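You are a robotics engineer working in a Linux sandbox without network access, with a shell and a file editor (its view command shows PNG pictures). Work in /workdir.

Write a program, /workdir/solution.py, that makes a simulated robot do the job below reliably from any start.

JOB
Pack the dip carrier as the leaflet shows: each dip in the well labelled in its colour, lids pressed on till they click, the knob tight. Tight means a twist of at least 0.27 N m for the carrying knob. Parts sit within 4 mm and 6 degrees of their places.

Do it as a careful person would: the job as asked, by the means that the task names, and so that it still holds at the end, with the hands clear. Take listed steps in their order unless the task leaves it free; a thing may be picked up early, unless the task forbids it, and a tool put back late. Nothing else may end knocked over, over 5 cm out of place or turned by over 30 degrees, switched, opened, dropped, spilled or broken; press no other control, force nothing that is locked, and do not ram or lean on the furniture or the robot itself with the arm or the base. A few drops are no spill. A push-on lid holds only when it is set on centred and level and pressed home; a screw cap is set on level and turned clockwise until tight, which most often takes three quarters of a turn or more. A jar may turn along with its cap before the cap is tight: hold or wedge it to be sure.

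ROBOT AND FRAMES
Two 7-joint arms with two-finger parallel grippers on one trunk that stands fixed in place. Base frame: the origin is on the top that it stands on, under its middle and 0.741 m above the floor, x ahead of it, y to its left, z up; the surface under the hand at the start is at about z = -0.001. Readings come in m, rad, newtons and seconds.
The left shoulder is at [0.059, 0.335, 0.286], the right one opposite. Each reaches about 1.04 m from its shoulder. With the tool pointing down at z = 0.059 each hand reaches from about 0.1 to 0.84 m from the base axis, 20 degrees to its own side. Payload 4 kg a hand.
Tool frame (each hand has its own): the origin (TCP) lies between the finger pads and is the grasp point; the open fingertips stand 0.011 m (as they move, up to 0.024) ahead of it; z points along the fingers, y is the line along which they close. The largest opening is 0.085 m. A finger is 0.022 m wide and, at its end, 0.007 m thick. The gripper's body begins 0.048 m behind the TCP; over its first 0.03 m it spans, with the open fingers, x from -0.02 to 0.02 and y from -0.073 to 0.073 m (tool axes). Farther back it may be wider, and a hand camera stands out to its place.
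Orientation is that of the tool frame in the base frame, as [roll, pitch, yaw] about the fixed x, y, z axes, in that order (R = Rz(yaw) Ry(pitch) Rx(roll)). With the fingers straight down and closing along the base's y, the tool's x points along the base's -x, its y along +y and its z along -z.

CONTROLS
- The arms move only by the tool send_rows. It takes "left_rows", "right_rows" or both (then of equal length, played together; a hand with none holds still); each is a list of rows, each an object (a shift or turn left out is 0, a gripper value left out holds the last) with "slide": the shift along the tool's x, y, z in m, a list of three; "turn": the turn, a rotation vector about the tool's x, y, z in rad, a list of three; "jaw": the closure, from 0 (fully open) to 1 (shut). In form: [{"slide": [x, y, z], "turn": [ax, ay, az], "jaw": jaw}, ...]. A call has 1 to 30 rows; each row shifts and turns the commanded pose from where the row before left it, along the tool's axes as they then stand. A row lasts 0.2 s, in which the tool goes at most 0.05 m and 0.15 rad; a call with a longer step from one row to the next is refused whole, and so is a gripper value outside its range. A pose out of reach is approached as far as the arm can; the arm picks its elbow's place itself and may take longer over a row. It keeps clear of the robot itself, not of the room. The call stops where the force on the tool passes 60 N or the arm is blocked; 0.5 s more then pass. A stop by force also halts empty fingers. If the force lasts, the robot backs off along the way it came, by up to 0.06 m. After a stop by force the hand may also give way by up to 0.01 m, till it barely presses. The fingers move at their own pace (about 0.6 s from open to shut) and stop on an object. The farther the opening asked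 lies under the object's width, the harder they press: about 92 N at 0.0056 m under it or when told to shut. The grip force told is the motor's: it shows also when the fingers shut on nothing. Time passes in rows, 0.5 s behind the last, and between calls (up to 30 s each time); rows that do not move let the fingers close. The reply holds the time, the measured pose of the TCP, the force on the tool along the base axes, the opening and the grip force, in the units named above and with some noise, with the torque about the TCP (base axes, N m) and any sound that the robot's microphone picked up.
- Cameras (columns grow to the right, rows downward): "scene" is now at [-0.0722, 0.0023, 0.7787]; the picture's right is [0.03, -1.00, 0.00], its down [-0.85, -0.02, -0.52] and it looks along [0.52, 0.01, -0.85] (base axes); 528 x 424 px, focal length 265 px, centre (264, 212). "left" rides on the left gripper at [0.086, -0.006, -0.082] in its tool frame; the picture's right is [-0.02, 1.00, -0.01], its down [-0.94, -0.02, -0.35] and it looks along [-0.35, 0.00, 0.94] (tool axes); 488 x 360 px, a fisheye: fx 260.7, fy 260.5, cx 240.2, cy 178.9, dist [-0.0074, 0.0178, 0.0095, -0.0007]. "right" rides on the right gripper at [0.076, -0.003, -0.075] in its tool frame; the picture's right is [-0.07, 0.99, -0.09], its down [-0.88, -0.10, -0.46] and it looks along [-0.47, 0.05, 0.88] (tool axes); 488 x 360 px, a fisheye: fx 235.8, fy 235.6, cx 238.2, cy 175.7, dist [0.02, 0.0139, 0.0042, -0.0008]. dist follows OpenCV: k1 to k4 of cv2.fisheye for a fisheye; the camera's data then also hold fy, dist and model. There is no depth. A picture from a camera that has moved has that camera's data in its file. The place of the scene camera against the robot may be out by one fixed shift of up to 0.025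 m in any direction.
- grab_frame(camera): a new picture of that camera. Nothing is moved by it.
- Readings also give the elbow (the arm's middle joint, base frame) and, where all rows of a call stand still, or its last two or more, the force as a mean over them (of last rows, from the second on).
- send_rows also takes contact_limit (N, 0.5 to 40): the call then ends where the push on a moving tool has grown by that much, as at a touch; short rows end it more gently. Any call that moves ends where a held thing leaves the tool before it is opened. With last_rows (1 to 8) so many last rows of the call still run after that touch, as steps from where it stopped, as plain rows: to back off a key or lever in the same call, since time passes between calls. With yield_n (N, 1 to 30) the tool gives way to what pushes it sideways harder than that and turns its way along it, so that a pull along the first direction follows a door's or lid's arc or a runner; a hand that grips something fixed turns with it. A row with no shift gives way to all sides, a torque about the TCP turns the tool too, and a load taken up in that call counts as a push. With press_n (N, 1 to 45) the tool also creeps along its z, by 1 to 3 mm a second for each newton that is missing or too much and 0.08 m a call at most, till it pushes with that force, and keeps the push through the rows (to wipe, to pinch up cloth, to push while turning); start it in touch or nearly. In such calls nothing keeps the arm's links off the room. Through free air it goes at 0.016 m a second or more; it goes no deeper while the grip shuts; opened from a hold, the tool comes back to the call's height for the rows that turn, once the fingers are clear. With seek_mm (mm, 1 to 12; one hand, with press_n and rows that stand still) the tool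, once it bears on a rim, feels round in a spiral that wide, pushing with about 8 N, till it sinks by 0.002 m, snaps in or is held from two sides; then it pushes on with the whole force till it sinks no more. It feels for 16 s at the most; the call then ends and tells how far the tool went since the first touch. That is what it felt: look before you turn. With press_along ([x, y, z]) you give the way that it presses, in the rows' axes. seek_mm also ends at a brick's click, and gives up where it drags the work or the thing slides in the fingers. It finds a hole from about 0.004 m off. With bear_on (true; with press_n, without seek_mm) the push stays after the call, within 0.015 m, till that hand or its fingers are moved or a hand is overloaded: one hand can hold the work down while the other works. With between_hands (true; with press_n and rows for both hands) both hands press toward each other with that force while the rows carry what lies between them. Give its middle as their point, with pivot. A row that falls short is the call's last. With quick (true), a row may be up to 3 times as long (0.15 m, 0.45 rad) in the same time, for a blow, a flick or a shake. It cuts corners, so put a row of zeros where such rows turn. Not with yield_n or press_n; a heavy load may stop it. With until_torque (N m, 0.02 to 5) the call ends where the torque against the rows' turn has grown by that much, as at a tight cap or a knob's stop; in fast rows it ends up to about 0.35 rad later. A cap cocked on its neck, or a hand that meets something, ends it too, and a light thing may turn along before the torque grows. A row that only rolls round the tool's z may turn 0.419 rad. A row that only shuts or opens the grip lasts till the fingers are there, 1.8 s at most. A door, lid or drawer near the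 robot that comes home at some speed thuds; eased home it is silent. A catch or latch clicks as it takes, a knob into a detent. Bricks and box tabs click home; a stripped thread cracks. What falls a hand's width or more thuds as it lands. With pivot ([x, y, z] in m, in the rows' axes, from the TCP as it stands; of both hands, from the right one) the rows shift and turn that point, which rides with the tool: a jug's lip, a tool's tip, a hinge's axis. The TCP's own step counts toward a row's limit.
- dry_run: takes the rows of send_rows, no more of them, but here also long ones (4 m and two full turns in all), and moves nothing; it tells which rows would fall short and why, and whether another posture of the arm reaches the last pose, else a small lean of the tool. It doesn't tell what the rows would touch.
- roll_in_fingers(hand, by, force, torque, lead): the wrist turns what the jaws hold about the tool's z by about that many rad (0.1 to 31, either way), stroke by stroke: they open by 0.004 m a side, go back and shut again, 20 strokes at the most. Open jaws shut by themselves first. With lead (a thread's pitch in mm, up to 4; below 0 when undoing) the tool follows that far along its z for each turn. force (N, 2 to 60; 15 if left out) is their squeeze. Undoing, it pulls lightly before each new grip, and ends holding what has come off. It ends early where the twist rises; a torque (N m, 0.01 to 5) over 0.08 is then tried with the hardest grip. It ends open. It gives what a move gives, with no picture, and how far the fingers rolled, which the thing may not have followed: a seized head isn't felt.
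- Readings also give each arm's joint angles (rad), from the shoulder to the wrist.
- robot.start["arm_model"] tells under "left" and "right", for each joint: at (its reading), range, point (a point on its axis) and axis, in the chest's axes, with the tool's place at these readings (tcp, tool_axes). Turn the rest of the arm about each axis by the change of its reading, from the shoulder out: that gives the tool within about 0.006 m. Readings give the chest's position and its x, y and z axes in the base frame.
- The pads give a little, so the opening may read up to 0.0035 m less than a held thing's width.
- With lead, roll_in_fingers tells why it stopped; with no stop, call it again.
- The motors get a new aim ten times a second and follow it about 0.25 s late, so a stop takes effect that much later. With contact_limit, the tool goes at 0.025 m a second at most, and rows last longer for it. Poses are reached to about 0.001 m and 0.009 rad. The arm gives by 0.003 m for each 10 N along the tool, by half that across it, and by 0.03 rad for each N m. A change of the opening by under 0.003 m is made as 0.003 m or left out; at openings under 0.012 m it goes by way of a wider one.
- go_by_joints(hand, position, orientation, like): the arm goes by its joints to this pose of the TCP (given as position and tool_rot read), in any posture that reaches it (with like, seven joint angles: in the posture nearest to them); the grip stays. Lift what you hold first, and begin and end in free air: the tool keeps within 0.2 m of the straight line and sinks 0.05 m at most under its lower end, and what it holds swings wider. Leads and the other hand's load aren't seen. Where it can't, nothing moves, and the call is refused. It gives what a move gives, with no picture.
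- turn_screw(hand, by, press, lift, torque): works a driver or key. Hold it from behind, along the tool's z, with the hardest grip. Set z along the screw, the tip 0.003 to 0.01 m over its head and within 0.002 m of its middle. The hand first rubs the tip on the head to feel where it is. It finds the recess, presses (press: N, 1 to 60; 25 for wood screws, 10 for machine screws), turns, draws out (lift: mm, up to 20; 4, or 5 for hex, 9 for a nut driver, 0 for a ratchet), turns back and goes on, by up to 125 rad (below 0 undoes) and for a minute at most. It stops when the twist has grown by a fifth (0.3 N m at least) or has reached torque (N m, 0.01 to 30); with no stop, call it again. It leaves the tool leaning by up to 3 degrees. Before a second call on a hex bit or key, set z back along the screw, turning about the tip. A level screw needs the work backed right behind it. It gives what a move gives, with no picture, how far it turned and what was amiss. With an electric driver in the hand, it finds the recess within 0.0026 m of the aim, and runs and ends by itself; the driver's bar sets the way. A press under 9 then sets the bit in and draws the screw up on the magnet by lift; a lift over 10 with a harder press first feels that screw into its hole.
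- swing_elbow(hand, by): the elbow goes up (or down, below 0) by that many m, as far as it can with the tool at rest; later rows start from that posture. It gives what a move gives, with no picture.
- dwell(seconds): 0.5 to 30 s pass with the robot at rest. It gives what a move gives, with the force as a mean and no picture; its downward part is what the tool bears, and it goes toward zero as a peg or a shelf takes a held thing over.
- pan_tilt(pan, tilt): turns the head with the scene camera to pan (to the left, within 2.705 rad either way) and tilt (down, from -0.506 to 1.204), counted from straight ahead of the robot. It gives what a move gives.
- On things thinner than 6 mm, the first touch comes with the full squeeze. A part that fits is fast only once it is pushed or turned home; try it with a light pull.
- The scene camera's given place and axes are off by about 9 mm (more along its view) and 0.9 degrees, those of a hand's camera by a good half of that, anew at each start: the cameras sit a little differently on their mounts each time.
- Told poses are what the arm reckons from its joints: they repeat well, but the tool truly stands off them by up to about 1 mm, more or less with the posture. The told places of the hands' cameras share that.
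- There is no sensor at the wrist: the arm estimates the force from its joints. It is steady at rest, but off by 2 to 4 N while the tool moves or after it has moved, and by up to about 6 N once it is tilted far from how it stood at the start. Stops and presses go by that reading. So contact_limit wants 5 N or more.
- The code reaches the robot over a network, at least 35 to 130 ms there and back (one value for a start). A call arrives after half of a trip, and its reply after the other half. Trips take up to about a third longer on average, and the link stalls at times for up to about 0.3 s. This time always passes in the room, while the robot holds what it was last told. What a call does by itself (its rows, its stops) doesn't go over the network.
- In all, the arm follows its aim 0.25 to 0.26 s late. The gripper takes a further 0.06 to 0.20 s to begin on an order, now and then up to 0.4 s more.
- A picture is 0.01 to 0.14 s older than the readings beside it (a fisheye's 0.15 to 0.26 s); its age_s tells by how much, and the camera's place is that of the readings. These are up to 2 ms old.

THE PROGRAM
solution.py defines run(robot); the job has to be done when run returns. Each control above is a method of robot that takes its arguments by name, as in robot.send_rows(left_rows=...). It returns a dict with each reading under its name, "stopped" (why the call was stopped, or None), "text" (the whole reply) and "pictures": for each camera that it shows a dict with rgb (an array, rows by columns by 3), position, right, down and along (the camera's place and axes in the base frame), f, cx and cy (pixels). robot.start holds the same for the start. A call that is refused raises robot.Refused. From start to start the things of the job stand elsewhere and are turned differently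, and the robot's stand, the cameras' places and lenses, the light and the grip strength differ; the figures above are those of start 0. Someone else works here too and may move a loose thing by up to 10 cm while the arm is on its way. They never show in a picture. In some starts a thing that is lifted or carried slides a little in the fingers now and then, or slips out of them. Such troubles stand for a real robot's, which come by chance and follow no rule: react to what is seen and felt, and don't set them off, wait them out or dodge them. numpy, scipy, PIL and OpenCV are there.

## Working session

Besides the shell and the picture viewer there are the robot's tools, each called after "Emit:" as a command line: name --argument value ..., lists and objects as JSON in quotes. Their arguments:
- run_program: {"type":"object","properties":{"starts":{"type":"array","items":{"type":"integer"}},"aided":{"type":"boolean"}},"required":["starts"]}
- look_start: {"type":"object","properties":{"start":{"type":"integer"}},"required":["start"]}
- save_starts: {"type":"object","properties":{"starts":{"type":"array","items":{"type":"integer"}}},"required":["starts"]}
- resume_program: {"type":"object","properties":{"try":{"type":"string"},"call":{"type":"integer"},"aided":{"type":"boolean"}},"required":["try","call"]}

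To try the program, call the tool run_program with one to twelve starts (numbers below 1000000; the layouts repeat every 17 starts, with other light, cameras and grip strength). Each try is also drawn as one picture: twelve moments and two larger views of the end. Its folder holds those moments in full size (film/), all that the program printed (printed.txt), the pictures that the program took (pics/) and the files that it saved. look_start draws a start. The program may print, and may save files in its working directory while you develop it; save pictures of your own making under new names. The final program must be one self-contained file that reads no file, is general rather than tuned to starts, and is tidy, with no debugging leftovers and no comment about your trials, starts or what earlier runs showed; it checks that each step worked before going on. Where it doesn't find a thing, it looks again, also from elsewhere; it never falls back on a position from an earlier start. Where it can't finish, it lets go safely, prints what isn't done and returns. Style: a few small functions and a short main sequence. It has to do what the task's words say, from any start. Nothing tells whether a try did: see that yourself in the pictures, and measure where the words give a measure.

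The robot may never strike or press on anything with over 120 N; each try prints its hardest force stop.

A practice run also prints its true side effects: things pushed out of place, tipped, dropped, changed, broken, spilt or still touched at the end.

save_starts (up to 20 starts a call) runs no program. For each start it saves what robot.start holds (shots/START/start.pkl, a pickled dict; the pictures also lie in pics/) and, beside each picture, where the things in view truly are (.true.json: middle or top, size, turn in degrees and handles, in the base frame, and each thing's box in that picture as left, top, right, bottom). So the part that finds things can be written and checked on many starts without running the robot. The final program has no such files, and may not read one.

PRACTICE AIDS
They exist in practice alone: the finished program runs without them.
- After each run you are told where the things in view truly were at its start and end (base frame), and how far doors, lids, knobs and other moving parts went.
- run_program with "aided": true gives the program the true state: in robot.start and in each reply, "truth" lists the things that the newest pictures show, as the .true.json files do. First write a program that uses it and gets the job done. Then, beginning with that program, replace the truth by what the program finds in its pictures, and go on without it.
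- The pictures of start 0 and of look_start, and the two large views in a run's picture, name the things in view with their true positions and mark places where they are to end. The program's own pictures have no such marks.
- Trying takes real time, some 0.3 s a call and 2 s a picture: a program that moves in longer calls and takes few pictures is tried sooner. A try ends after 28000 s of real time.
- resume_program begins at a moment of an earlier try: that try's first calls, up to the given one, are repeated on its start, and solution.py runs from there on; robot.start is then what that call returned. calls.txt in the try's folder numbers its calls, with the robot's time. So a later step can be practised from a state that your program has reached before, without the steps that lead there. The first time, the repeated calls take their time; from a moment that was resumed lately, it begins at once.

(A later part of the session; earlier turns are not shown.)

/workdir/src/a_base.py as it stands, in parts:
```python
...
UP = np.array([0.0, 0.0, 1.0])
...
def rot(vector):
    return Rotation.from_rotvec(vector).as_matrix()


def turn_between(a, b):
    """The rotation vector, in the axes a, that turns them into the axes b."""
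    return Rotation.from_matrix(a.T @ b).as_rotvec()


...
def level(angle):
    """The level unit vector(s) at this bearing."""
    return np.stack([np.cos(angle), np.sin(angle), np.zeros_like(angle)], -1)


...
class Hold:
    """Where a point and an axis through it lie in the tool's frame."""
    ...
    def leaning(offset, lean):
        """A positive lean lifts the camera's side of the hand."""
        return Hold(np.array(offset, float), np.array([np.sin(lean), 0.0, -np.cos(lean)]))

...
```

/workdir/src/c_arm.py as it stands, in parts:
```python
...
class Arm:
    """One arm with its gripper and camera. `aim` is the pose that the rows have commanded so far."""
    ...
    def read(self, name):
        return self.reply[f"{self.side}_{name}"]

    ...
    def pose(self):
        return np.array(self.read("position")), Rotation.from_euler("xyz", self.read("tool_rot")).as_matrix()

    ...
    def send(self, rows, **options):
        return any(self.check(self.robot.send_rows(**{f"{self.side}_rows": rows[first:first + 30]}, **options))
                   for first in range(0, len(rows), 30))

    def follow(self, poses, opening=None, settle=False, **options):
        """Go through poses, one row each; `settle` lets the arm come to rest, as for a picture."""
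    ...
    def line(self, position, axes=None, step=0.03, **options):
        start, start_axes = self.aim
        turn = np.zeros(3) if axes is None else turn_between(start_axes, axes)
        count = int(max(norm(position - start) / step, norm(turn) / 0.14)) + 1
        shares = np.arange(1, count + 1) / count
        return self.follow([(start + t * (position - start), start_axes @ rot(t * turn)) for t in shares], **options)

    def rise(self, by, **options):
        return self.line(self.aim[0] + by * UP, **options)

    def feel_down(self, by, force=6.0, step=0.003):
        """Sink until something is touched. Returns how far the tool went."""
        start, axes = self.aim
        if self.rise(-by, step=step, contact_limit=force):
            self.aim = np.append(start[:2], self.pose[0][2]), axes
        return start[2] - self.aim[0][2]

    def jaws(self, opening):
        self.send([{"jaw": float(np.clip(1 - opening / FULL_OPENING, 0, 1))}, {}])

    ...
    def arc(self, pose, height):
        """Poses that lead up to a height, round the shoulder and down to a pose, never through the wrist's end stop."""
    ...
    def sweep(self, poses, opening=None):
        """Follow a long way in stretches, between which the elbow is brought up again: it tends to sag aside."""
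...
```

Emit:
resume_program --try "019_start21" --call 644 --aided true

```text
start 21: the program ran to its end; ended at 1286 s after 155 calls; force stops 0; side effects: the hand isn't clear of dips knob; picture: runs/020_start21/film.png
truly, at the start (base frame, m): dip carrier middle [0.384, 0.032, 0.031], turned 103.0 degrees; barbecue dip middle [0.233, 0.413, 0.015], turned 52.0 degrees; garlic dip middle [0.412, 0.356, 0.019], turned -66.0 degrees; chili dip middle [0.253, 0.211, 0.019], turned 88.0 degrees; mustard dip middle [0.23, 0.319, 0.019], turned -37.0 degrees; herb dip middle [0.363, 0.213, 0.019], turned -111.0 degrees; curry dip middle [0.345, 0.439, 0.01], turned 119.0 degrees; keeper disc middle [0.455, 0.266, 0.009], turned 104.0 degrees; dip lid middle [0.397, -0.385, 0.002], turned -96.0 degrees; dip lid middle [0.287, -0.28, 0.006], turned -105.0 degrees; dip lid middle [0.293, -0.362, 0.006], turned -108.0 degrees; dip lid middle [0.371, -0.198, 0.006], turned -156.0 degrees; dip lid middle [0.506, -0.313, 0.006], turned -174.0 degrees; dip lid middle [0.376, -0.298, 0.006], turned 62.0 degrees; carrying knob middle [0.455, -0.204, 0.021], turned 28.0 degrees; dip pot board middle [0.359, 0.3, -0.004], turned -83.0 degrees
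truly, at the end (base frame, m): dip carrier middle [0.384, 0.033, 0.031], turned 89.0 degrees; barbecue dip middle [0.456, 0.032, 0.016], turned -100.0 degrees; garlic dip middle [0.421, 0.097, 0.016], turned -110.0 degrees; chili dip middle [0.346, 0.097, 0.016], turned 71.0 degrees; mustard dip middle [0.309, 0.034, 0.016], turned -140.0 degrees; herb dip middle [0.346, -0.031, 0.016], turned -154.0 degrees; curry dip middle [0.42, -0.032, 0.016], turned 45.0 degrees; keeper disc middle [0.384, 0.032, 0.047], turned 97.0 degrees; dip lid middle [0.456, 0.032, 0.033], turned 56.0 degrees; dip lid middle [0.346, 0.097, 0.033], turned -71.0 degrees; dip lid middle [0.421, 0.097, 0.033], turned -114.0 degrees; dip lid middle [0.346, -0.031, 0.033], turned 176.0 degrees; dip lid middle [0.42, -0.032, 0.033], turned -158.0 degrees; dip lid middle [0.309, 0.034, 0.033], turned 116.0 degrees; carrying knob middle [0.384, 0.033, 0.076], turned -7.0 degrees; dip leaflet middle [0.628, 0.056, 0.124], turned -84.0 degrees
[0.385 0.032 0.097] 0.0477
open 0.000:-0.05 0.000:-0.06 0.000:-0.06
shut -0.001:0.06 [0.0, -2.7, -0.6]
pressed -0.001:-0.21 [-7.4, 6.2, 27.5]
up   0.011:-0.09 0.020:0.39 0.041:0.17 0.056:0.29 0.070:-0.10 0.090:0.41
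down 0.075:-0.40 0.064:0.17
open 0.063:-0.03
back 0.001:-0.04 
shut -0.001:-0.01 [2.6, 0.3, -1.3]
pressed -0.001:-0.12 [-2.3, 4.4, 25.3]
up   0.014:0.18 0.029:-0.04 0.047:0.48 0.056:-0.47 0.077:0.39 0.084:0.32 0.102:0.27 0.117:0.36 0.135:-0.06 0.147:0.66
down 0.135:0.43 0.123:0.38
open 0.117:-0.01
back 0.002:-0.03 
shut 0.002:-0.04 [-2.9, 0.8, -0.6]
pressed -0.001:0.01 [-10.7, 5.5, 36.6]
up   0.005:0.43 0.016:-0.06 0.033:-0.13 0.053:-0.04 0.063:0.13 0.084:-0.03 0.098:-0.32 0.112:0.67 0.128:0.48 0.138:0.43 0.159:0.59 0.175:-0.34 0.187:0.54 0.205:0.16 0.219:0.45 0.234:-0.38 0.250:0.05 0.273:-0.36 0.285:0.36 0.302:0.08 0.313:0.19 0.332:0.18 0.342:-0.19 0.362:0.03 0.374:-0.03 0.391:-0.28 0.402:-0.18 0.419:-0.05 0.439:0.03 0.449:-0.12 0.466:-0.27 0.474:-0.08 0.491:0.02 0.510:0.27 0.524:-0.16 0.543:-0.01 0.550:-0.11 0.568:-0.19 0.583:0.22
down 0.573:0.13 0.559:-0.15
open 0.559:-0.04
back -0.001:-0.05
```

```bash
cd /workdir; for r in 013_start19 014_start21 014_start26 014_start39; do tail -8 runs/$r/printed.txt | cut -c1-200; done; cat > dev/x_tight.py <<'E'

np.set_printoptions(precision=2, suppress=True, linewidth=200)
def run(robot):
    arm=Arm(robot,'left'); start,axes=arm.aim
    def rd(tag):
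        T=[]
        for _ in range(5): arm.send([{}]); T.append([*arm.read('force'),*arm.read('ft_torque')])
        r=robot.dwell(seconds=2); r2=robot.dwell(seconds=2)
        print(tag,'grip %.0f w %.4f'%(arm.read('gripper_force'),arm.read('grip_width')),np.mean(T,0),'sd',np.std(T,0),'dwell',r['left_ft_torque'][2],r2['left_ft_torque'][2])
    rd('open')
    for w in (0.0345,0.033,0):
        arm.jaws(w); rd('shut')
        for d in (0.002,0.004,0.004):
            arm.rise(-d,step=0.003); rd('  pr')
        arm.line(start,step=0.005); arm.jaws(0.05)
E
cat src/a_base.py src/b_vision.py src/c_arm.py dev/x_tight.py > solution.py
```

```text
   down 0.0250 w 0.0596/0.0594 f 17 inhand [ 0.5  0.4 -0.8] 4 err [ 0.  -0.2  0.2] seat 1.2 end [ 1.  -1.  -0.4] 0 el 0.62
   [591] ['heard: snap']
   pressed 4 [-2.8, -4.4, 38.7] True
keeper disc r 0.31 tilt 0 lean -0.0 cost 107.6 0.0
   down 0.0250 w 0.0316/0.0319 f 22 inhand [-0.3 -0.4 -0.3] 0 err [ 0.1  0.4 -0.4] seat 5.0 end [0.  0.  5.6] 6 el 0.67
knob r 0.32 tilt 0 lean -0.0 cost 105.8 0.0
   down 0.0250 w 0.0403/0.0400 f 22 inhand [-0.5  0.1 -0.4] 0 err [ 0.  -0.4 -0.5] seat 0.1 end [ 0.  -1.   0.7] 0 el 0.68
{'name': 'carrying knob', 'centre': [0.187, -0.001, 0.095], 'size': [0.041, 0.041, 0.043], 'yaw': -103.0, 'tilt': 0, 'foot_top_z': [0.073, 0.116]}
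MOVED lid close lid [0.02 0.07 0.  ] 0
SETBACK lid close lid moved [0.323, 0.716, -1.11, 1.951, 0.78, 0.983, -0.763]
{'name': 'dip lid', 'centre': [0.334, 0.085, 0.033], 'size': [0.057, 0.057, 0.01], 'yaw': -114.0, 'tilt': 0, 'foot_top_z': [0.028, 0.038]}
keeper disc r 0.40 tilt 0 lean -0.0 cost 0.2 0.0
   down 0.0250 w 0.0296/0.0304 f 24 inhand [-0.4 -0.1  0.5] 0 err [-0.7 -0.1  0.2] seat 1.0 end [0.  0.  0.3] 0 el 0.62
knob r 0.42 tilt 0 lean -0.0 cost 0.0 0.0
   down 0.0250 w 0.0381/0.0381 f 27 inhand [-0.4  0.1 -0.5] 0 err [ 0.1 -0.2 -0.1] seat 0.0 end [0.  0.  1.2] 0 el 0.56
{'name': 'carrying knob', 'centre': [0.384, 0.032, 0.085], 'size': [0.039, 0.039, 0.041], 'yaw': 57.0, 'tilt': 0, 'foot_top_z': [0.065, 0.105]}
   [565] ['stopped in row 6 (left hand): the held thing left the tool; the commanded pose is now the measured one']
SETBACK keeper disc lifted keeper disc stopped in row 6 (left hand): the held thing left the tool; the commanded pose is now the measured one [0.026, 0.675, -0.895, 2.187, 0.874, 0.691, 0.682]
{'name': 'keeper disc', 'centre': [0.322, 0.128, 0.017], 'size': [0.114, 0.114, 0.017], 'yaw': 80.0, 'tilt': 0, 'foot_top_z': [0.008, 0.025]}
keeper disc r 0.33 tilt 0 lean -0.0 cost 0.6 0.0
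   down 0.0250 w 0.0312/0.0310 f 16 inhand [-0.3  0.5 -0. ] 0 err [-0.3 -0.1 -0. ] seat -0.5 end [0.  0.  0.2] 0 el 0.57
knob r 0.67 tilt 0 lean -0.0 cost 0.0 0.0
   down 0.0250 w 0.0388/0.0389 f 16 inhand [0.1 0.6 0.4] 0 err [-0.1 -0.4 -0.5] seat 0.1 end [ 0.   0.  -0.7] 0 el 0.66
{'name': 'carrying knob', 'centre': [0.398, -0.091, 0.093], 'size': [0.04, 0.04, 0.042], 'yaw': 95.0, 'tilt': 0, 'foot_top_z': [0.073, 0.114]}
   down 0.0250 w 0.0591/0.0592 f 18 inhand [1.  0.1 0.4] 1 err [-0.3 -0.   0. ] seat 0.0 end [ 1.   0.  -0.3] 0 el 0.55
   [475] ['heard: snap']
   pressed 2 [-2.9, -1.7, 15.7] True
keeper disc r 0.49 tilt 0 lean -0.0 cost 1.4 0.0
   down 0.0250 w 0.0307/0.0318 f 20 inhand [0.4 0.  0.2] 0 err [-0.5  0.1  0.7] seat 0.3 end [ 1.   0.  -0.1] 0 el 0.63
knob r 0.42 tilt 0 lean -0.0 cost 0.0 0.0
   down 0.0250 w 0.0403/0.0398 f 19 inhand [ 0.3  0.5 -0.8] 0 err [-0.1 -0.1 -0.6] seat -1.0 end [ 0.  -1.   0.1] 0 el 0.60
{'name': 'carrying knob', 'centre': [0.415, 0.019, 0.089], 'size': [0.041, 0.041, 0.043], 'yaw': -140.0, 'tilt': 0, 'foot_top_z': [0.067, 0.11]}
```

Emit:
resume_program --try "019_start21" --call 644 --aided true

```text
start 21: the program ran to its end; ended at 1262 s after 109 calls; force stops 0; side effects: the hand isn't clear of dips knob; picture: runs/021_start21/film.png
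truly, at the start (base frame, m): dip carrier middle [0.384, 0.032, 0.031], turned 103.0 degrees; barbecue dip middle [0.233, 0.413, 0.015], turned 52.0 degrees; garlic dip middle [0.412, 0.356, 0.019], turned -66.0 degrees; chili dip middle [0.253, 0.211, 0.019], turned 88.0 degrees; mustard dip middle [0.23, 0.319, 0.019], turned -37.0 degrees; herb dip middle [0.363, 0.213, 0.019], turned -111.0 degrees; curry dip middle [0.345, 0.439, 0.01], turned 119.0 degrees; keeper disc middle [0.455, 0.266, 0.009], turned 104.0 degrees; dip lid middle [0.397, -0.385, 0.002], turned -96.0 degrees; dip lid middle [0.287, -0.28, 0.006], turned -105.0 degrees; dip lid middle [0.293, -0.362, 0.006], turned -108.0 degrees; dip lid middle [0.371, -0.198, 0.006], turned -156.0 degrees; dip lid middle [0.506, -0.313, 0.006], turned -174.0 degrees; dip lid middle [0.376, -0.298, 0.006], turned 62.0 degrees; carrying knob middle [0.455, -0.204, 0.021], turned 28.0 degrees; dip pot board middle [0.359, 0.3, -0.004], turned -83.0 degrees
truly, at the end (base frame, m): dip carrier middle [0.385, 0.031, 0.031], turned 104.0 degrees; barbecue dip middle [0.455, 0.049, 0.016], turned -86.0 degrees; garlic dip middle [0.407, 0.101, 0.016], turned -96.0 degrees; chili dip middle [0.333, 0.085, 0.016], turned 85.0 degrees; mustard dip middle [0.314, 0.013, 0.016], turned -126.0 degrees; herb dip middle [0.365, -0.04, 0.016], turned -140.0 degrees; curry dip middle [0.436, -0.023, 0.016], turned 59.0 degrees; keeper disc middle [0.386, 0.031, 0.047], turned 112.0 degrees; dip lid middle [0.455, 0.049, 0.033], turned 70.0 degrees; dip lid middle [0.333, 0.085, 0.033], turned -57.0 degrees; dip lid middle [0.407, 0.101, 0.033], turned -100.0 degrees; dip lid middle [0.365, -0.04, 0.033], turned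 -170.0 degrees; dip lid middle [0.436, -0.023, 0.033], turned -144.0 degrees; dip lid middle [0.314, 0.013, 0.033], turned 130.0 degrees; carrying knob middle [0.385, 0.031, 0.076], turned 25.0 degrees; dip leaflet middle [0.628, 0.056, 0.124], turned -84.0 degrees
open grip 0 w 0.0477 [-1.44 -1.86  0.04  0.22 -0.16 -0.04] sd [0.05 0.1  0.05 0.01 0.01 0.01] dwell -0.06 -0.05
shut grip 30 w 0.0385 [-0.6  -1.76 -0.14  0.12  0.09 -0.06] sd [0.24 0.21 0.32 0.05 0.09 0.08] dwell -0.03 -0.02
  pr grip 29 w 0.0385 [-2.32 -1.02  3.84  0.22 -0.14 -0.07] sd [0.16 0.07 0.17 0.07 0.1  0.08] dwell -0.14 -0.02
  pr grip 29 w 0.0385 [-4.26  0.86 12.16  0.26 -0.13 -0.06] sd [0.14 0.12 0.4  0.03 0.04 0.03] dwell -0.01 -0.09
  pr grip 29 w 0.0385 [-6.1   2.72 20.24  0.25 -0.09 -0.07] sd [0.   0.07 0.08 0.02 0.02 0.05] dwell -0.03 -0.06
shut grip 45 w 0.0381 [-2.1  -1.26 -0.54  0.16 -0.27 -0.04] sd [0.06 0.1  0.15 0.06 0.03 0.08] dwell 0.0 0.02
  pr grip 46 w 0.0381 [-2.92 -0.54  3.62  0.17 -0.22 -0.01] sd [0.07 0.08 0.07 0.03 0.01 0.03] dwell -0.11 0.0
  pr grip 46 w 0.0381 [-4.94  1.28 11.92  0.19 -0.22 -0.06] sd [0.15 0.1  0.15 0.06 0.04 0.07] dwell -0.04 0.02
  pr grip 45 w 0.0381 [-6.5   2.9  19.94  0.25 -0.13 -0.07] sd [0.06 0.06 0.05 0.04 0.02 0.03] dwell -0.12 -0.01
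shut grip 78 w 0.0381 [-2.3  -1.5  -0.72  0.14 -0.3  -0.02] sd [0.09 0.09 0.04 0.04 0.04 0.06] dwell -0.09 -0.1
  pr grip 77 w 0.0381 [-3.12 -0.6   3.5   0.16 -0.26 -0.08] sd [0.04 0.   0.06 0.03 0.02 0.04] dwell -0.03 -0.06
  pr grip 78 w 0.0381 [-4.92  1.14 11.78  0.21 -0.21 -0.07] sd [0.04 0.08 0.19 0.02 0.03 0.05] dwell -0.1 -0.06
  pr grip 78 w 0.0381 [-6.68  2.86 19.8   0.26 -0.16 -0.11] sd [0.07 0.05 0.18 0.03 0.04 0.05] dwell -0.01 -0.12
```

```bash
cd /workdir; ls runs; grep -l "until_torque\|ft_torque" runs/0{0,1}*/solution.py; for r in $(grep -l "until_torque\|ft_torque" runs/00*/solution.py runs/01[0-6]*/solution.py); do d=$(dirname $r); echo == $d; tail -32 $d/printed.txt | cut -c1-170; done | tail -110
```

```text
002_start1
003_start1
006_start3
007_start1
008_start1
009_start1
010_start1
011_start1
012_start1
013_start19
014_start21
014_start26
014_start29
014_start39
015_start21
016_start21
017_start19
017_start21
018_start21
019_start19
019_start21
019_start29
019_start30
020_start21
021_start21
runs/006_start3/solution.py
runs/007_start1/solution.py
runs/008_start1/solution.py
runs/009_start1/solution.py
runs/010_start1/solution.py
runs/011_start1/solution.py
runs/012_start1/solution.py
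runs/017_start19/solution.py
runs/017_start21/solution.py
runs/019_start19/solution.py
runs/019_start21/solution.py
runs/019_start29/solution.py
runs/019_start30/solution.py
   settled [0.5 0.2 0.7] [0.0016 0.     0.001 ]
at p [0.4838, -0.1866, 0.0442] F [-0.8, -0.7, 0.0] T [0.0, -0.13, -0.09] w 0.0504 g 0.1
grip p [0.4847, -0.1864, 0.0445] F [-0.6, -1.1, -0.6] T [0.0, -0.16, -0.12] w 0.0352 g 20.6
('carrying knob', [0.485, -0.187, 0.122], 0, -102.0, [0.103, 0.141])
   settle [-0.2  0.5  0.8] [0.0016 0.004  0.0021]
   settle [ 0.4 -0.3  0. ] [0.0016 0.004  0.0021]
   settled [ 0.3 -0.4 -0.1] [-0.0006 -0.005  -0.0059]
('carrying knob', [0.412, 0.115, 0.09], 0, -163.0, [0.071, 0.109])
  [330.2] ['stopped in row 9 (right hand): TOUCH']
seat p [0.4129, 0.1153, 0.1013] F [-0.6, 0.4, -0.5] T [-0.06, -0.04, -0.11] w 0.0352 g 19.8
('carrying knob', [0.412, 0.115, 0.079], 0, -163.0, [0.06, 0.098])
== runs/010_start1
regrip p [0.413, 0.1158, 0.0915] F [-1.8, -2.6, -1.6] T [0.2, 0.0, -0.05] w 0.0348 g 19.5
turn 2 1.06 p [0.4139, 0.1165, 0.0912] F [-1.4, -3.1, 6.0] T [-0.1, 0.13, -0.1] w 0.0348 g 19.5
turn 2 -1.19 p [0.4139, 0.1152, 0.0907] F [-3.6, -4.5, 7.0] T [-0.04, 0.03, -0.09] w 0.0348 g 19.9
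('carrying knob', [0.414, 0.116, 0.076], 0, 145.0, [0.057, 0.095]) ('dip carrier', [0.414, 0.116, 0.029], 0, -111.0, [-0.007, 0.066])
regrip p [0.4135, 0.1163, 0.0855] F [-0.2, -0.1, -0.9] T [0.15, 0.13, -0.14] w 0.0352 g 23.2
turn 3 1.07 p [0.4137, 0.1164, 0.0851] F [-0.9, -2.8, 6.8] T [-0.03, 0.16, 0.02] w 0.0352 g 23.6
turn 3 -1.18 p [0.4137, 0.1159, 0.0846] F [-0.7, -3.4, 6.2] T [-0.14, 0.33, -0.03] w 0.0352 g 23.9
('carrying knob', [0.414, 0.116, 0.075], 0, -113.0, [0.057, 0.094]) ('dip carrier', [0.414, 0.116, 0.029], 0, -111.0, [-0.007, 0.066])
regrip p [0.413, 0.1162, 0.0806] F [-0.5, -0.2, -0.6] T [-0.1, -0.03, 0.03] w 0.0348 g 19.2
turn 4 1.07 p [0.4139, 0.1168, 0.0799] F [-0.3, -2.5, 6.8] T [0.08, 0.02, -0.04] w 0.0348 g 19.0
turn 4 -1.18 p [0.4138, 0.1157, 0.0793] F [0.2, -3.0, 5.5] T [0.0, 0.23, -0.02] w 0.0348 g 19.0
('carrying knob', [0.414, 0.116, 0.075], 0, -11.0, [0.056, 0.093]) ('dip carrier', [0.414, 0.116, 0.029], 0, -111.0, [-0.007, 0.066])
regrip p [0.4133, 0.1164, 0.0753] F [-1.1, -0.6, -0.8] T [0.11, -0.08, -0.15] w 0.0352 g 21.9
turn 5 1.07 p [0.4138, 0.1164, 0.0749] F [-0.6, -1.7, 6.7] T [-0.09, -0.09, 0.07] w 0.0352 g 21.2
turn 5 -1.17 p [0.4139, 0.116, 0.0741] F [0.2, -2.2, 4.7] T [-0.04, 0.52, 0.02] w 0.0352 g 21.2
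('carrying knob', [0.414, 0.116, 0.074], 0, 92.0, [0.055, 0.093]) ('dip carrier', [0.414, 0.116, 0.029], 0, -111.0, [-0.007, 0.066])
regrip p [0.4132, 0.1163, 0.0712] F [-0.7, 0.6, -1.5] T [-0.07, 0.02, -0.03] w 0.0348 g 19.9
turn 6 1.08 p [0.4143, 0.1165, 0.0707] F [-0.7, -1.3, 5.4] T [0.01, -0.01, -0.03] w 0.0348 g 20.4
turn 6 -1.18 p [0.4143, 0.1155, 0.0703] F [-0.5, -2.4, 4.9] T [-0.06, 0.26, 0.0] w 0.0348 g 20.5
('carrying knob', [0.414, 0.116, 0.073], 0, -167.0, [0.054, 0.092]) ('dip carrier', [0.414, 0.116, 0.029], 0, -111.0, [-0.007, 0.066])
regrip p [0.4133, 0.1162, 0.066] F [-1.3, -0.5, -0.8] T [0.11, -0.14, -0.08] w 0.0352 g 21.6
turn 7 1.08 p [0.4143, 0.1169, 0.0649] F [-0.5, -2.0, 7.1] T [0.05, 0.11, -0.06] w 0.0372 g 30.7
turn 7 -1.17 p [0.4144, 0.1156, 0.0644] F [-1.1, -2.5, 5.4] T [-0.04, 0.21, 0.1] w 0.0367 g 30.2
('carrying knob', [0.414, 0.116, 0.072], 0, -64.0, [0.053, 0.091]) ('dip carrier', [0.414, 0.116, 0.029], 0, -111.0, [-0.007, 0.066])
regrip p [0.4143, 0.1161, 0.0631] F [-0.5, 0.1, 4.0] T [-0.11, 0.0, -0.07] w 0.0348 g 20.6
turn 8 1.09 p [0.414, 0.1157, 0.0625] F [-1.2, -1.5, 6.2] T [-0.25, 0.16, 0.05] w 0.0364 g 26.4
turn 8 -1.17 p [0.4141, 0.1161, 0.0625] F [0.1, -1.8, 6.4] T [0.06, 0.32, 0.14] w 0.0364 g 26.8
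('carrying knob', [0.414, 0.116, 0.071], 0, 37.0, [0.052, 0.09]) ('dip carrier', [0.414, 0.116, 0.029], 0, -111.0, [-0.007, 0.066])
regrip p [0.4143, 0.1158, 0.0629] F [-2.3, -1.4, 6.7] T [-0.17, -0.14, 0.02] w 0.0355 g 22.5
  [488.6] ['stopped in row 2 (right hand): the torque grew by the amount asked; the commanded pose is now the measured one']
turn 9 -2.97 p [0.4144, 0.1159, 0.0629] F [-1.0, -0.3, 0.2] T [-0.04, 0.06, -0.19] w 0.0355 g 24.0
('carrying knob', [0.415, 0.116, 0.071], 0, 34.0, [0.052, 0.09]) ('dip carrier', [0.415, 0.116, 0.029], 0, -109.0, [-0.007, 0.066])
== runs/011_start1
[ 0.3553 -0.4388 -0.8253]
  [472.3] ['left hand out of reach, approached as far as the arm can: row 19 (row 19: joint 4 at its end (1 is at the shoulder); short by 0.026 m and 0.122 rad)']
SHORT left 0.12212872149674614 0.5465045236988788 [0.3086 0.2445 0.1312] [-1.59, 0.421, -1.497, 2.529, 0.892, 0.216, 1.276]
  [474.3] ['left hand out of reach, approached as far as the arm can: row 1 (row 1: joint 4 at its end (1 is at the shoulder); short by 0.021 m and 0.0 rad)']
SHORT left 0.17735352287044887 0.5496266089669997 [0.3401 0.2056 0.0512] [-1.497, 0.506, -1.478, 2.527, 1.213, 0.29, 0.932]
  [475.7] ['left hand out of reach, approached as far as the arm can: row 4 (row 4: joint 4 at its end (1 is at the shoulder); short by 0.004 m and 0.0 rad)']
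touch p [0.3705, 0.3485, 0.1482] F [-2.1, -0.2, 1.1] T [0.01, -0.36, 0.23] w 0.004 g 0.1
  [477.3] ['left hand out of reach, approached as far as the arm can: row 5 (row 5: joint 4 at its end (1 is at the shoulder); short by 0.0 m and 0.0 rad)']
bear p [0.378, 0.3467, 0.1368] F [-1.4, 1.0, 1.6] T [-0.14, -0.33, 0.0] w 0.004 g 0.1
('carrying knob', [0.41, 0.119, 0.073], 0, -134.0, [0.054, 0.092]) ('dip carrier', [0.41, 0.119, 0.029], 0, -109.0, [-0.007, 0.066])
grip p [0.4099, 0.1175, 0.0988] F [-1.1, 0.3, -1.1] T [-0.01, -0.14, -0.09] w 0.0352 g 73.0
turn -2.963 p [0.4098, 0.1175, 0.0988] F [1.2, 1.4, -0.1] T [-0.02, -0.09, -0.07] w 0.0352 g 73.5
turn -2.965 p [0.4089, 0.1176, 0.0986] F [1.8, 0.1, 1.2] T [-0.04, -0.12, -0.02] w 0.0352 g 73.0
turn -2.965 p [0.4083, 0.1174, 0.0987] F [1.8, -0.6, 1.0] T [0.06, -0.17, -0.07] w 0.0352 g 73.5
turn -2.965 p [0.4081, 0.1174, 0.0987] F [2.9, -0.4, 2.4] T [0.04, -0.17, -0.07] w 0.0352 g 73.4
('carrying knob', [0.408, 0.118, 0.073], 0, -134.0, [0.054, 0.092]) ('dip carrier', [0.408, 0.118, 0.029], 0, -109.0, [-0.007, 0.066])
turn -2.965 p [0.4065, 0.1177, 0.0988] F [2.5, -1.0, 2.2] T [-0.03, -0.1, -0.02] w 0.0352 g 73.5
turn -2.965 p [0.4064, 0.1177, 0.0988] F [2.4, -1.0, 2.3] T [-0.03, -0.11, -0.02] w 0.0352 g 73.0
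turn -2.960 p [0.4051, 0.1177, 0.0986] F [2.2, -0.4, 3.9] T [0.05, -0.28, -0.01] w 0.0352 g 73.1
turn -2.960 p [0.4043, 0.1179, 0.0988] F [3.0, -1.1, 3.9] T [0.05, -0.22, 0.03] w 0.0352 g 73.5
('carrying knob', [0.405, 0.118, 0.073], 0, -134.0, [0.054, 0.092]) ('dip carrier', [0.405, 0.118, 0.029], 0, -109.0, [-0.007, 0.066])
turn -2.960 p [0.4036, 0.1179, 0.0987] F [3.3, -1.9, 4.3] T [0.12, -0.25, 0.04] w 0.0352 g 72.6
turn -2.960 p [0.4035, 0.1179, 0.0987] F [4.2, -1.8, 5.7] T [0.08, -0.22, 0.05] w 0.0352 g 73.1
turn -2.964 p [0.401, 0.1184, 0.0987] F [3.4, -2.0, 5.3] T [0.41, -0.11, 0.01] w 0.0352 g 72.7
turn -2.965 p [0.4005, 0.1184, 0.0987] F [4.0, -2.9, 5.3] T [0.4, -0.12, -0.01] w 0.0352 g 73.1
('carrying knob', [0.401, 0.119, 0.073], 0, -134.0, [0.054, 0.092]) ('dip carrier', [0.401, 0.119, 0.029], 0, -110.0, [-0.007, 0.066])
turn -2.960 p [0.3984, 0.1187, 0.0988] F [2.6, -2.8, 7.2] T [0.33, -0.03, -0.07] w 0.0352 g 72.8
turn -2.960 p [0.3983, 0.1188, 0.0988] F [4.2, -3.3, 7.0] T [0.34, -0.01, -0.05] w 0.0352 g 73.5
turn -2.962 p [0.3974, 0.1189, 0.0987] F [5.1, -2.4, 6.4] T [0.31, 0.0, -0.09] w 0.0352 g 72.6
turn -2.962 p [0.3972, 0.1189, 0.0987] F [5.9, -2.2, 8.1] T [0.3, -0.01, -0.09] w 0.0352 g 73.4
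('carrying knob', [0.398, 0.119, 0.073], 0, -134.0, [0.054, 0.092]) ('dip carrier', [0.398, 0.119, 0.029], 0, -111.0, [-0.007, 0.066])
bear p [0.378, 0.3468, 0.1369] F [-0.6, 0.0, 1.3] T [0.14, -0.21, 0.08] w 0.004 g 0.0
== runs/012_start1
turn 6 -1.18 el 0.55 p [0.4132, 0.1157, 0.1018] F [0.1, 1.9, -0.6] T [-0.3, 0.18, -0.05] w 0.0352 g 28.3
turn 7 -1.17 el 0.55 p [0.4126, 0.1162, 0.1006] F [-0.8, -0.5, -1.8] T [-0.03, 0.03, -0.09] w 0.0355 g 28.5
turn 8 -1.17 el 0.54 p [0.4126, 0.1155, 0.1004] F [-2.1, -0.8, -0.5] T [-0.24, 0.2, -0.05] w 0.0352 g 28.3
  [475.1] ['stopped in row 4 (right hand): the torque grew by the amount asked; the commanded pose is now the measured one']
turn 9 3.00 el 0.42 p [0.4132, 0.1155, 0.1009] F [0.0, 0.0, -0.8] T [-0.08, -0.01, -0.13] w 0.0355 g 28.7
('carrying knob', [0.413, 0.116, 0.071], 0, 17.0, [0.052, 0.09]) ('dip carrier', [0.413, 0.116, 0.029], 0, -114.0, [-0.007, 0.066]) 143.0
grip p [0.4129, 0.116, 0.1011] F [-0.7, 0.1, -0.3] T [0.18, 0.15, -0.08] w 0.0355 g 67.8
press p [0.413, 0.1162, 0.1011] F [-4.3, -7.1, 24.1] T [-0.09, 0.16, -0.03] w 0.0355 g 68.4
-2.119 0.46 [-3.8, -6.8, 25.7]
-2.174 0.54 [-4.6, -6.0, 25.1]
-2.223 -0.03 [-2.7, -7.2, 23.7]
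-2.271 0.44 [-5.1, -5.0, 22.5]
-2.320 0.76 [-2.7, -2.7, 22.1]
('carrying knob', [0.413, 0.116, 0.071], 0, 4.0, [0.052, 0.09]) ('dip carrier', [0.413, 0.116, 0.029], 0, -115.0, [-0.007, 0.066]) 143.0
-2.368 0.83 [-2.2, -3.3, 21.6]
-2.414 0.74 [-2.9, -2.6, 22.6]
-2.462 0.17 [-1.2, -6.6, 22.9]
-2.508 0.56 [-2.5, -6.3, 23.8]
-2.553 0.73 [-1.4, -5.7, 24.8]
('carrying knob', [0.413, 0.117, 0.071], 0, -7.0, [0.052, 0.09]) ('dip carrier', [0.413, 0.117, 0.029], 0, -115.0, [-0.007, 0.066]) 143.0
-2.599 1.09 [-2.4, -4.5, 23.9]
-2.653 1.18 [-2.0, -4.5, 23.2]
-2.705 0.27 [0.4, -3.5, 23.5]
-2.753 0.45 [-0.5, -2.3, 22.0]
-2.809 0.96 [0.6, 1.6, 18.8]
('carrying knob', [0.413, 0.118, 0.071], 0, -17.0, [0.052, 0.09]) ('dip carrier', [0.413, 0.118, 0.029], 0, -117.0, [-0.007, 0.066]) 141.0
-2.854 0.25 [1.4, 0.6, 22.2]
-2.908 1.24 [-1.2, -2.1, 19.6]
-2.944 1.27 [0.5, 0.8, 19.6]
-3.016 0.89 [-0.1, -3.7, 20.0]
-3.063 1.11 [-1.0, 0.9, 16.4]
('carrying knob', [0.414, 0.118, 0.071], 0, -29.0, [0.052, 0.09]) ('dip carrier', [0.414, 0.118, 0.029], 0, -125.0, [-0.007, 0.066]) 132.0
```

```bash
cd /workdir; cat > dev/x_tight.py <<'E'

np.set_printoptions(precision=2, suppress=True, linewidth=200)
def run(robot):
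    arm=Arm(robot,'left'); H=Arm(robot,'right'); start,axes=arm.aim
    def tru():
        T=robot.grab_frame(camera='left')['truth']; g=lambda n:[t['yaw'] for t in T if t['name'].endswith(n)]
        return 'knob',g('knob'),'carrier',g('carrier')
    def rd():
        T=[]
        for _ in range(4): arm.send([{}]); T.append(arm.read('ft_torque')[2])
        print('  a %.3f'%turn_between(axes,arm.pose[1])[2],T,'mean %.2f'%np.mean(T),arm.read('force'),arm.reply['right_force']); return np.mean(T)
    C=np.array([0.3843,0.0323,0.0115]); b=np.radians(-76.7); lean=-0.6
    hold=Hold.leaning([0.011,0,0.0248],lean); P=C+0.11*level(b)
    H.sweep(H.arc(hold.pose(P+0.05*UP+0.05*level(b),b),0.2),0.0)
    H.line(*hold.pose(P+0.012*UP,b),settle=True); u=np.array(H.read('force')); print('feel',H.feel_down(0.02),H.read('force'))
    for _ in range(2): H.rise(-(15-H.read('force')[2]+u[2])/3000,step=0.002); print(H.read('force')-u)
    print(tru()); rd()
    for w,lim in((0.033,0.55),(0,0.7)):
        arm.jaws(w); print('grip',arm.read('gripper_force')); t0=rd(); p,ax=arm.aim
        for i in range(1,12):
            arm.follow([(p,ax@rot(0.04*i*UP))])
            if rd()-t0>lim: break
        arm.jaws(0.05); rd(); print(tru())
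    arm.line(start,axes)
    arm.follow([(start,axes@rot(0.15*i*UP)) for i in range(1,31)]); print('spun',arm.heard)
E
cat src/a_base.py src/b_vision.py src/c_arm.py dev/x_tight.py > solution.py
```

```text
(no output)
```

Emit:
resume_program --try "019_start21" --call 644 --aided true

```text
start 21: the program ran to its end; ended at 1257 s after 146 calls; force stops 0; side effects: dips carrier is still touched; picture: runs/022_start21/film.png
truly, at the start (base frame, m): dip carrier middle [0.384, 0.032, 0.031], turned 103.0 degrees; barbecue dip middle [0.233, 0.413, 0.015], turned 52.0 degrees; garlic dip middle [0.412, 0.356, 0.019], turned -66.0 degrees; chili dip middle [0.253, 0.211, 0.019], turned 88.0 degrees; mustard dip middle [0.23, 0.319, 0.019], turned -37.0 degrees; herb dip middle [0.363, 0.213, 0.019], turned -111.0 degrees; curry dip middle [0.345, 0.439, 0.01], turned 119.0 degrees; keeper disc middle [0.455, 0.266, 0.009], turned 104.0 degrees; dip lid middle [0.397, -0.385, 0.002], turned -96.0 degrees; dip lid middle [0.287, -0.28, 0.006], turned -105.0 degrees; dip lid middle [0.293, -0.362, 0.006], turned -108.0 degrees; dip lid middle [0.371, -0.198, 0.006], turned -156.0 degrees; dip lid middle [0.506, -0.313, 0.006], turned -174.0 degrees; dip lid middle [0.376, -0.298, 0.006], turned 62.0 degrees; carrying knob middle [0.455, -0.204, 0.021], turned 28.0 degrees; dip pot board middle [0.359, 0.3, -0.004], turned -83.0 degrees
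truly, at the end (base frame, m): dip carrier middle [0.389, 0.037, 0.031], turned 92.0 degrees; barbecue dip middle [0.461, 0.04, 0.016], turned -97.0 degrees; garlic dip middle [0.424, 0.101, 0.016], turned -108.0 degrees; chili dip middle [0.349, 0.1, 0.016], turned 73.0 degrees; mustard dip middle [0.315, 0.034, 0.016], turned -138.0 degrees; herb dip middle [0.355, -0.029, 0.016], turned -151.0 degrees; curry dip middle [0.428, -0.026, 0.016], turned 48.0 degrees; keeper disc middle [0.39, 0.037, 0.047], turned 100.0 degrees; dip lid middle [0.461, 0.04, 0.033], turned 59.0 degrees; dip lid middle [0.349, 0.1, 0.033], turned -68.0 degrees; dip lid middle [0.424, 0.101, 0.033], turned -111.0 degrees; dip lid middle [0.355, -0.029, 0.033], turned 178.0 degrees; dip lid middle [0.428, -0.026, 0.033], turned -156.0 degrees; dip lid middle [0.315, 0.034, 0.033], turned 119.0 degrees; carrying knob middle [0.389, 0.037, 0.076], turned -19.0 degrees; dip lid board middle [0.4, -0.255, -0.004], turned -81.0 degrees
feel 0.012665573319977454 [1.5, 1.1, 1.7]
[-2.  -0.8 12.6]
[-1.9 -0.9 12.6]
('knob', [24.0], 'carrier', [104.0])
  a 0.000 [-0.05, -0.04, -0.03, -0.03] mean -0.04 [-1.6, -1.8, 0.1] [-0.1, -0.2, 13.3]
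grip 46.1
  a -0.001 [-0.01, -0.08, 0.0, 0.01] mean -0.02 [-1.2, -1.6, -0.1] [-0.1, -0.1, 13.6]
  a 0.033 [0.35, 0.33, 0.17, 0.0] mean 0.21 [-0.6, -2.0, -0.9] [0.0, -0.1, 13.4]
  a 0.072 [0.3, 0.31, 0.05, 0.08] mean 0.18 [-0.6, -1.3, 2.9] [0.0, -0.5, 14.2]
  a 0.118 [-0.37, -0.49, -0.39, 0.06] mean -0.30 [-2.7, 0.4, 0.4] [0.2, 0.3, 13.1]
  a 0.159 [0.33, -0.13, -0.26, 0.21] mean 0.04 [-4.6, 2.8, -0.2] [-0.6, -0.1, 15.4]
  a 0.198 [-0.15, -0.2, -0.14, 0.39] mean -0.02 [-0.5, 1.9, -1.5] [-0.3, 0.6, 13.9]
  a 0.236 [-0.12, 0.3, -0.11, -0.04] mean 0.01 [2.0, -1.1, -2.1] [-0.7, -0.2, 15.6]
  a 0.278 [0.52, 0.15, -0.19, -0.31] mean 0.04 [0.1, 1.0, 2.1] [-1.4, -1.0, 17.1]
  a 0.316 [0.59, 0.24, -0.08, 0.28] mean 0.26 [4.8, -0.7, -1.6] [-1.3, 0.2, 15.1]
  a 0.353 [0.29, 0.16, 0.3, 0.26] mean 0.25 [5.1, -0.2, -1.2] [-2.0, 0.2, 15.4]
  a 0.390 [0.34, 0.03, 0.27, 0.52] mean 0.29 [5.7, -1.2, -2.8] [-2.3, 0.3, 15.2]
  a 0.428 [0.69, 0.42, 0.09, 0.4] mean 0.40 [-1.6, 2.7, -0.7] [-1.8, -1.2, 16.6]
  a 0.426 [0.05, 0.02, 0.04, 0.02] mean 0.03 [-0.3, 1.3, -0.7] [-1.3, -0.2, 15.6]
('knob', [3.0], 'carrier', [102.0])
grip 78.7
  a 0.425 [0.19, -0.48, -0.41, -0.39] mean -0.27 [-5.8, 3.3, -2.5] [-0.5, -0.3, 14.7]
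  a 0.475 [-0.21, -0.1, 0.42, 0.36] mean 0.12 [5.9, -1.6, -11.0] [-0.6, 0.2, 13.5]
  a 0.510 [-0.03, -0.08, -0.22, -0.11] mean -0.11 [4.0, 4.0, -0.1] [-1.9, 0.5, 12.6]
  a 0.548 [0.7, -0.01, 0.61, -0.09] mean 0.30 [-2.6, 4.4, -3.6] [-2.5, -2.9, 17.5]
  a 0.587 [0.84, -0.07, 0.02, -0.03] mean 0.19 [-0.7, 6.2, -5.7] [-2.7, -3.6, 16.6]
  a 0.623 [0.19, 0.47, 0.07, 0.1] mean 0.21 [0.5, 3.9, -8.7] [-3.7, -3.4, 19.5]
  a 0.667 [0.28, 0.7, 0.6, -0.05] mean 0.38 [-0.6, 8.3, -3.1] [-4.0, -4.6, 19.4]
  a 0.704 [0.12, 0.63, 0.66, -0.01] mean 0.35 [-1.3, 3.7, -11.8] [-3.7, -4.2, 18.3]
  a 0.744 [0.58, 0.05, 0.47, -0.16] mean 0.24 [-1.4, 6.6, -2.9] [-3.7, -4.7, 18.2]
  a 0.782 [0.13, 0.62, -0.01, 0.27] mean 0.25 [2.9, 3.1, -14.2] [-4.1, -5.2, 19.5]
  a 0.820 [0.07, 0.64, -0.14, 0.67] mean 0.31 [9.8, 1.4, -7.4] [-4.9, -2.2, 14.7]
  a 0.859 [0.66, -0.12, 0.56, 0.04] mean 0.29 [1.4, 6.8, -3.5] [-5.7, -4.4, 17.8]
  a 0.863 [-0.11, -0.11, -0.1, -0.1] mean -0.11 [1.1, -0.8, -1.0] [-2.7, -0.6, 15.2]
('knob', [-19.0], 'carrier', [92.0])
spun
```

```bash
cd /workdir; sed -i 's/for w,lim in((0.033,0.55),(0,0.7)):/for w,lim in((0.0365,0.5),(0.0355,0.6),(0.0345,0.7)):/; s/for i in range(1,12):/for i in range(1,9):/; s/(15-H.read/(25-H.read/' dev/x_tight.py
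cat src/a_base.py src/b_vision.py src/c_arm.py dev/x_tight.py > solution.py
```

```text
(no output)
```

Emit:
resume_program --try "019_start21" --call 644 --aided true

```text
start 21: the program crashed; ended at 1158 s after 34 calls; force stops 0; side effects: dips carrier is still touched; dips knob is still touched; picture: runs/023_start21/film.png
truly, at the start (base frame, m): dip carrier middle [0.384, 0.032, 0.031], turned 103.0 degrees; barbecue dip middle [0.233, 0.413, 0.015], turned 52.0 degrees; garlic dip middle [0.412, 0.356, 0.019], turned -66.0 degrees; chili dip middle [0.253, 0.211, 0.019], turned 88.0 degrees; mustard dip middle [0.23, 0.319, 0.019], turned -37.0 degrees; herb dip middle [0.363, 0.213, 0.019], turned -111.0 degrees; curry dip middle [0.345, 0.439, 0.01], turned 119.0 degrees; keeper disc middle [0.455, 0.266, 0.009], turned 104.0 degrees; dip lid middle [0.397, -0.385, 0.002], turned -96.0 degrees; dip lid middle [0.287, -0.28, 0.006], turned -105.0 degrees; dip lid middle [0.293, -0.362, 0.006], turned -108.0 degrees; dip lid middle [0.371, -0.198, 0.006], turned -156.0 degrees; dip lid middle [0.506, -0.313, 0.006], turned -174.0 degrees; dip lid middle [0.376, -0.298, 0.006], turned 62.0 degrees; carrying knob middle [0.455, -0.204, 0.021], turned 28.0 degrees; dip pot board middle [0.359, 0.3, -0.004], turned -83.0 degrees
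truly, at the end (base frame, m): dip carrier middle [0.384, 0.032, 0.031], turned 104.0 degrees; barbecue dip middle [0.454, 0.049, 0.016], turned -86.0 degrees; garlic dip middle [0.406, 0.102, 0.016], turned -96.0 degrees; chili dip middle [0.333, 0.086, 0.016], turned 85.0 degrees; mustard dip middle [0.313, 0.014, 0.016], turned -126.0 degrees; herb dip middle [0.364, -0.039, 0.016], turned -140.0 degrees; curry dip middle [0.435, -0.022, 0.016], turned 59.0 degrees; keeper disc middle [0.385, 0.032, 0.047], turned 112.0 degrees; dip lid middle [0.454, 0.049, 0.033], turned 70.0 degrees; dip lid middle [0.333, 0.086, 0.033], turned -57.0 degrees; dip lid middle [0.406, 0.102, 0.033], turned -100.0 degrees; dip lid middle [0.364, -0.039, 0.033], turned -170.0 degrees; dip lid middle [0.435, -0.022, 0.033], turned -144.0 degrees; dip lid middle [0.313, 0.014, 0.033], turned 130.0 degrees; carrying knob middle [0.384, 0.032, 0.076], turned 17.0 degrees; dip lid board middle [0.4, -0.255, -0.004], turned -81.0 degrees
feel 0.012665573319977454 [1.5, 1.1, 1.7]
[-2.7 -1.8 19.5]
[-3.5 -2.5 24.4]
('knob', [24.0], 'carrier', [104.0])
  a 0.000 [-0.05, -0.05, -0.04, -0.04] mean -0.05 [-1.7, -1.8, 0.0] [-1.6, -1.7, 25.3]
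grip 19.2
  a 0.000 [-0.01, -0.03, -0.04, -0.01] mean -0.02 [-0.8, -1.5, -0.2] [-1.3, -1.7, 25.3]
  a 0.032 [0.47, 0.33, 0.3, 0.25] mean 0.34 [-0.4, -1.5, 0.3] [-1.3, -1.4, 25.2]
  a 0.069 [0.33, 0.38, 0.22, 0.22] mean 0.29 [0.4, -0.8, 0.4] [-1.2, -1.4, 25.2]
  a 0.110 [0.39, 0.34, 0.42, 0.17] mean 0.33 [0.1, -0.3, 0.3] [-1.3, -1.4, 25.3]
Traceback (most recent call last):
  File "solution.py", line 617, in run
    if rd()-t0>lim: break
       ~~^^
  File "solution.py", line 605, in rd
    for _ in range(4): arm.send([{}]); T.append(arm.read('ft_torque')[2])
                       ~~~~~~~~^^^^^^
  File "solution.py", line 496, in send
    return any(self.check(self.robot.send_rows(**{f"{self.side}_rows": rows[first:first + 30]}, **options))
  File "solution.py", line 496, in <genexpr>
    return any(self.check(self.robot.send_rows(**{f"{self.side}_rows": rows[first:first + 30]}, **options))
               ~~~~~~~~~~^^^^^^^^^^^^^^^^^^^^^^^^^^^^^^^^^^^^^^^^^^^^^^^^^^^^^^^^^^^^^^^^^^^^^^^^^^^^^^^^^^
  File "solution.py", line 492, in check
    raise Setback(stop)
<run_path>.Setback: stopped in row 1 (left hand): the held thing left the tool; the commanded pose is now the measured one
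```

```bash
cd /workdir; cat >> dev/x_tight.py <<'E'
_c=Arm.check
def _k(s,r):
    if r['stopped'] and 'left the tool' in r['stopped']: s.reply=r; s.aim=s.pose; print('   LEFT',s.read('gripper_force')); return False
    return _c(s,r)
Arm.check=_k
E
cat src/a_base.py src/b_vision.py src/c_arm.py dev/x_tight.py > solution.py
```

```text
(no output)
```

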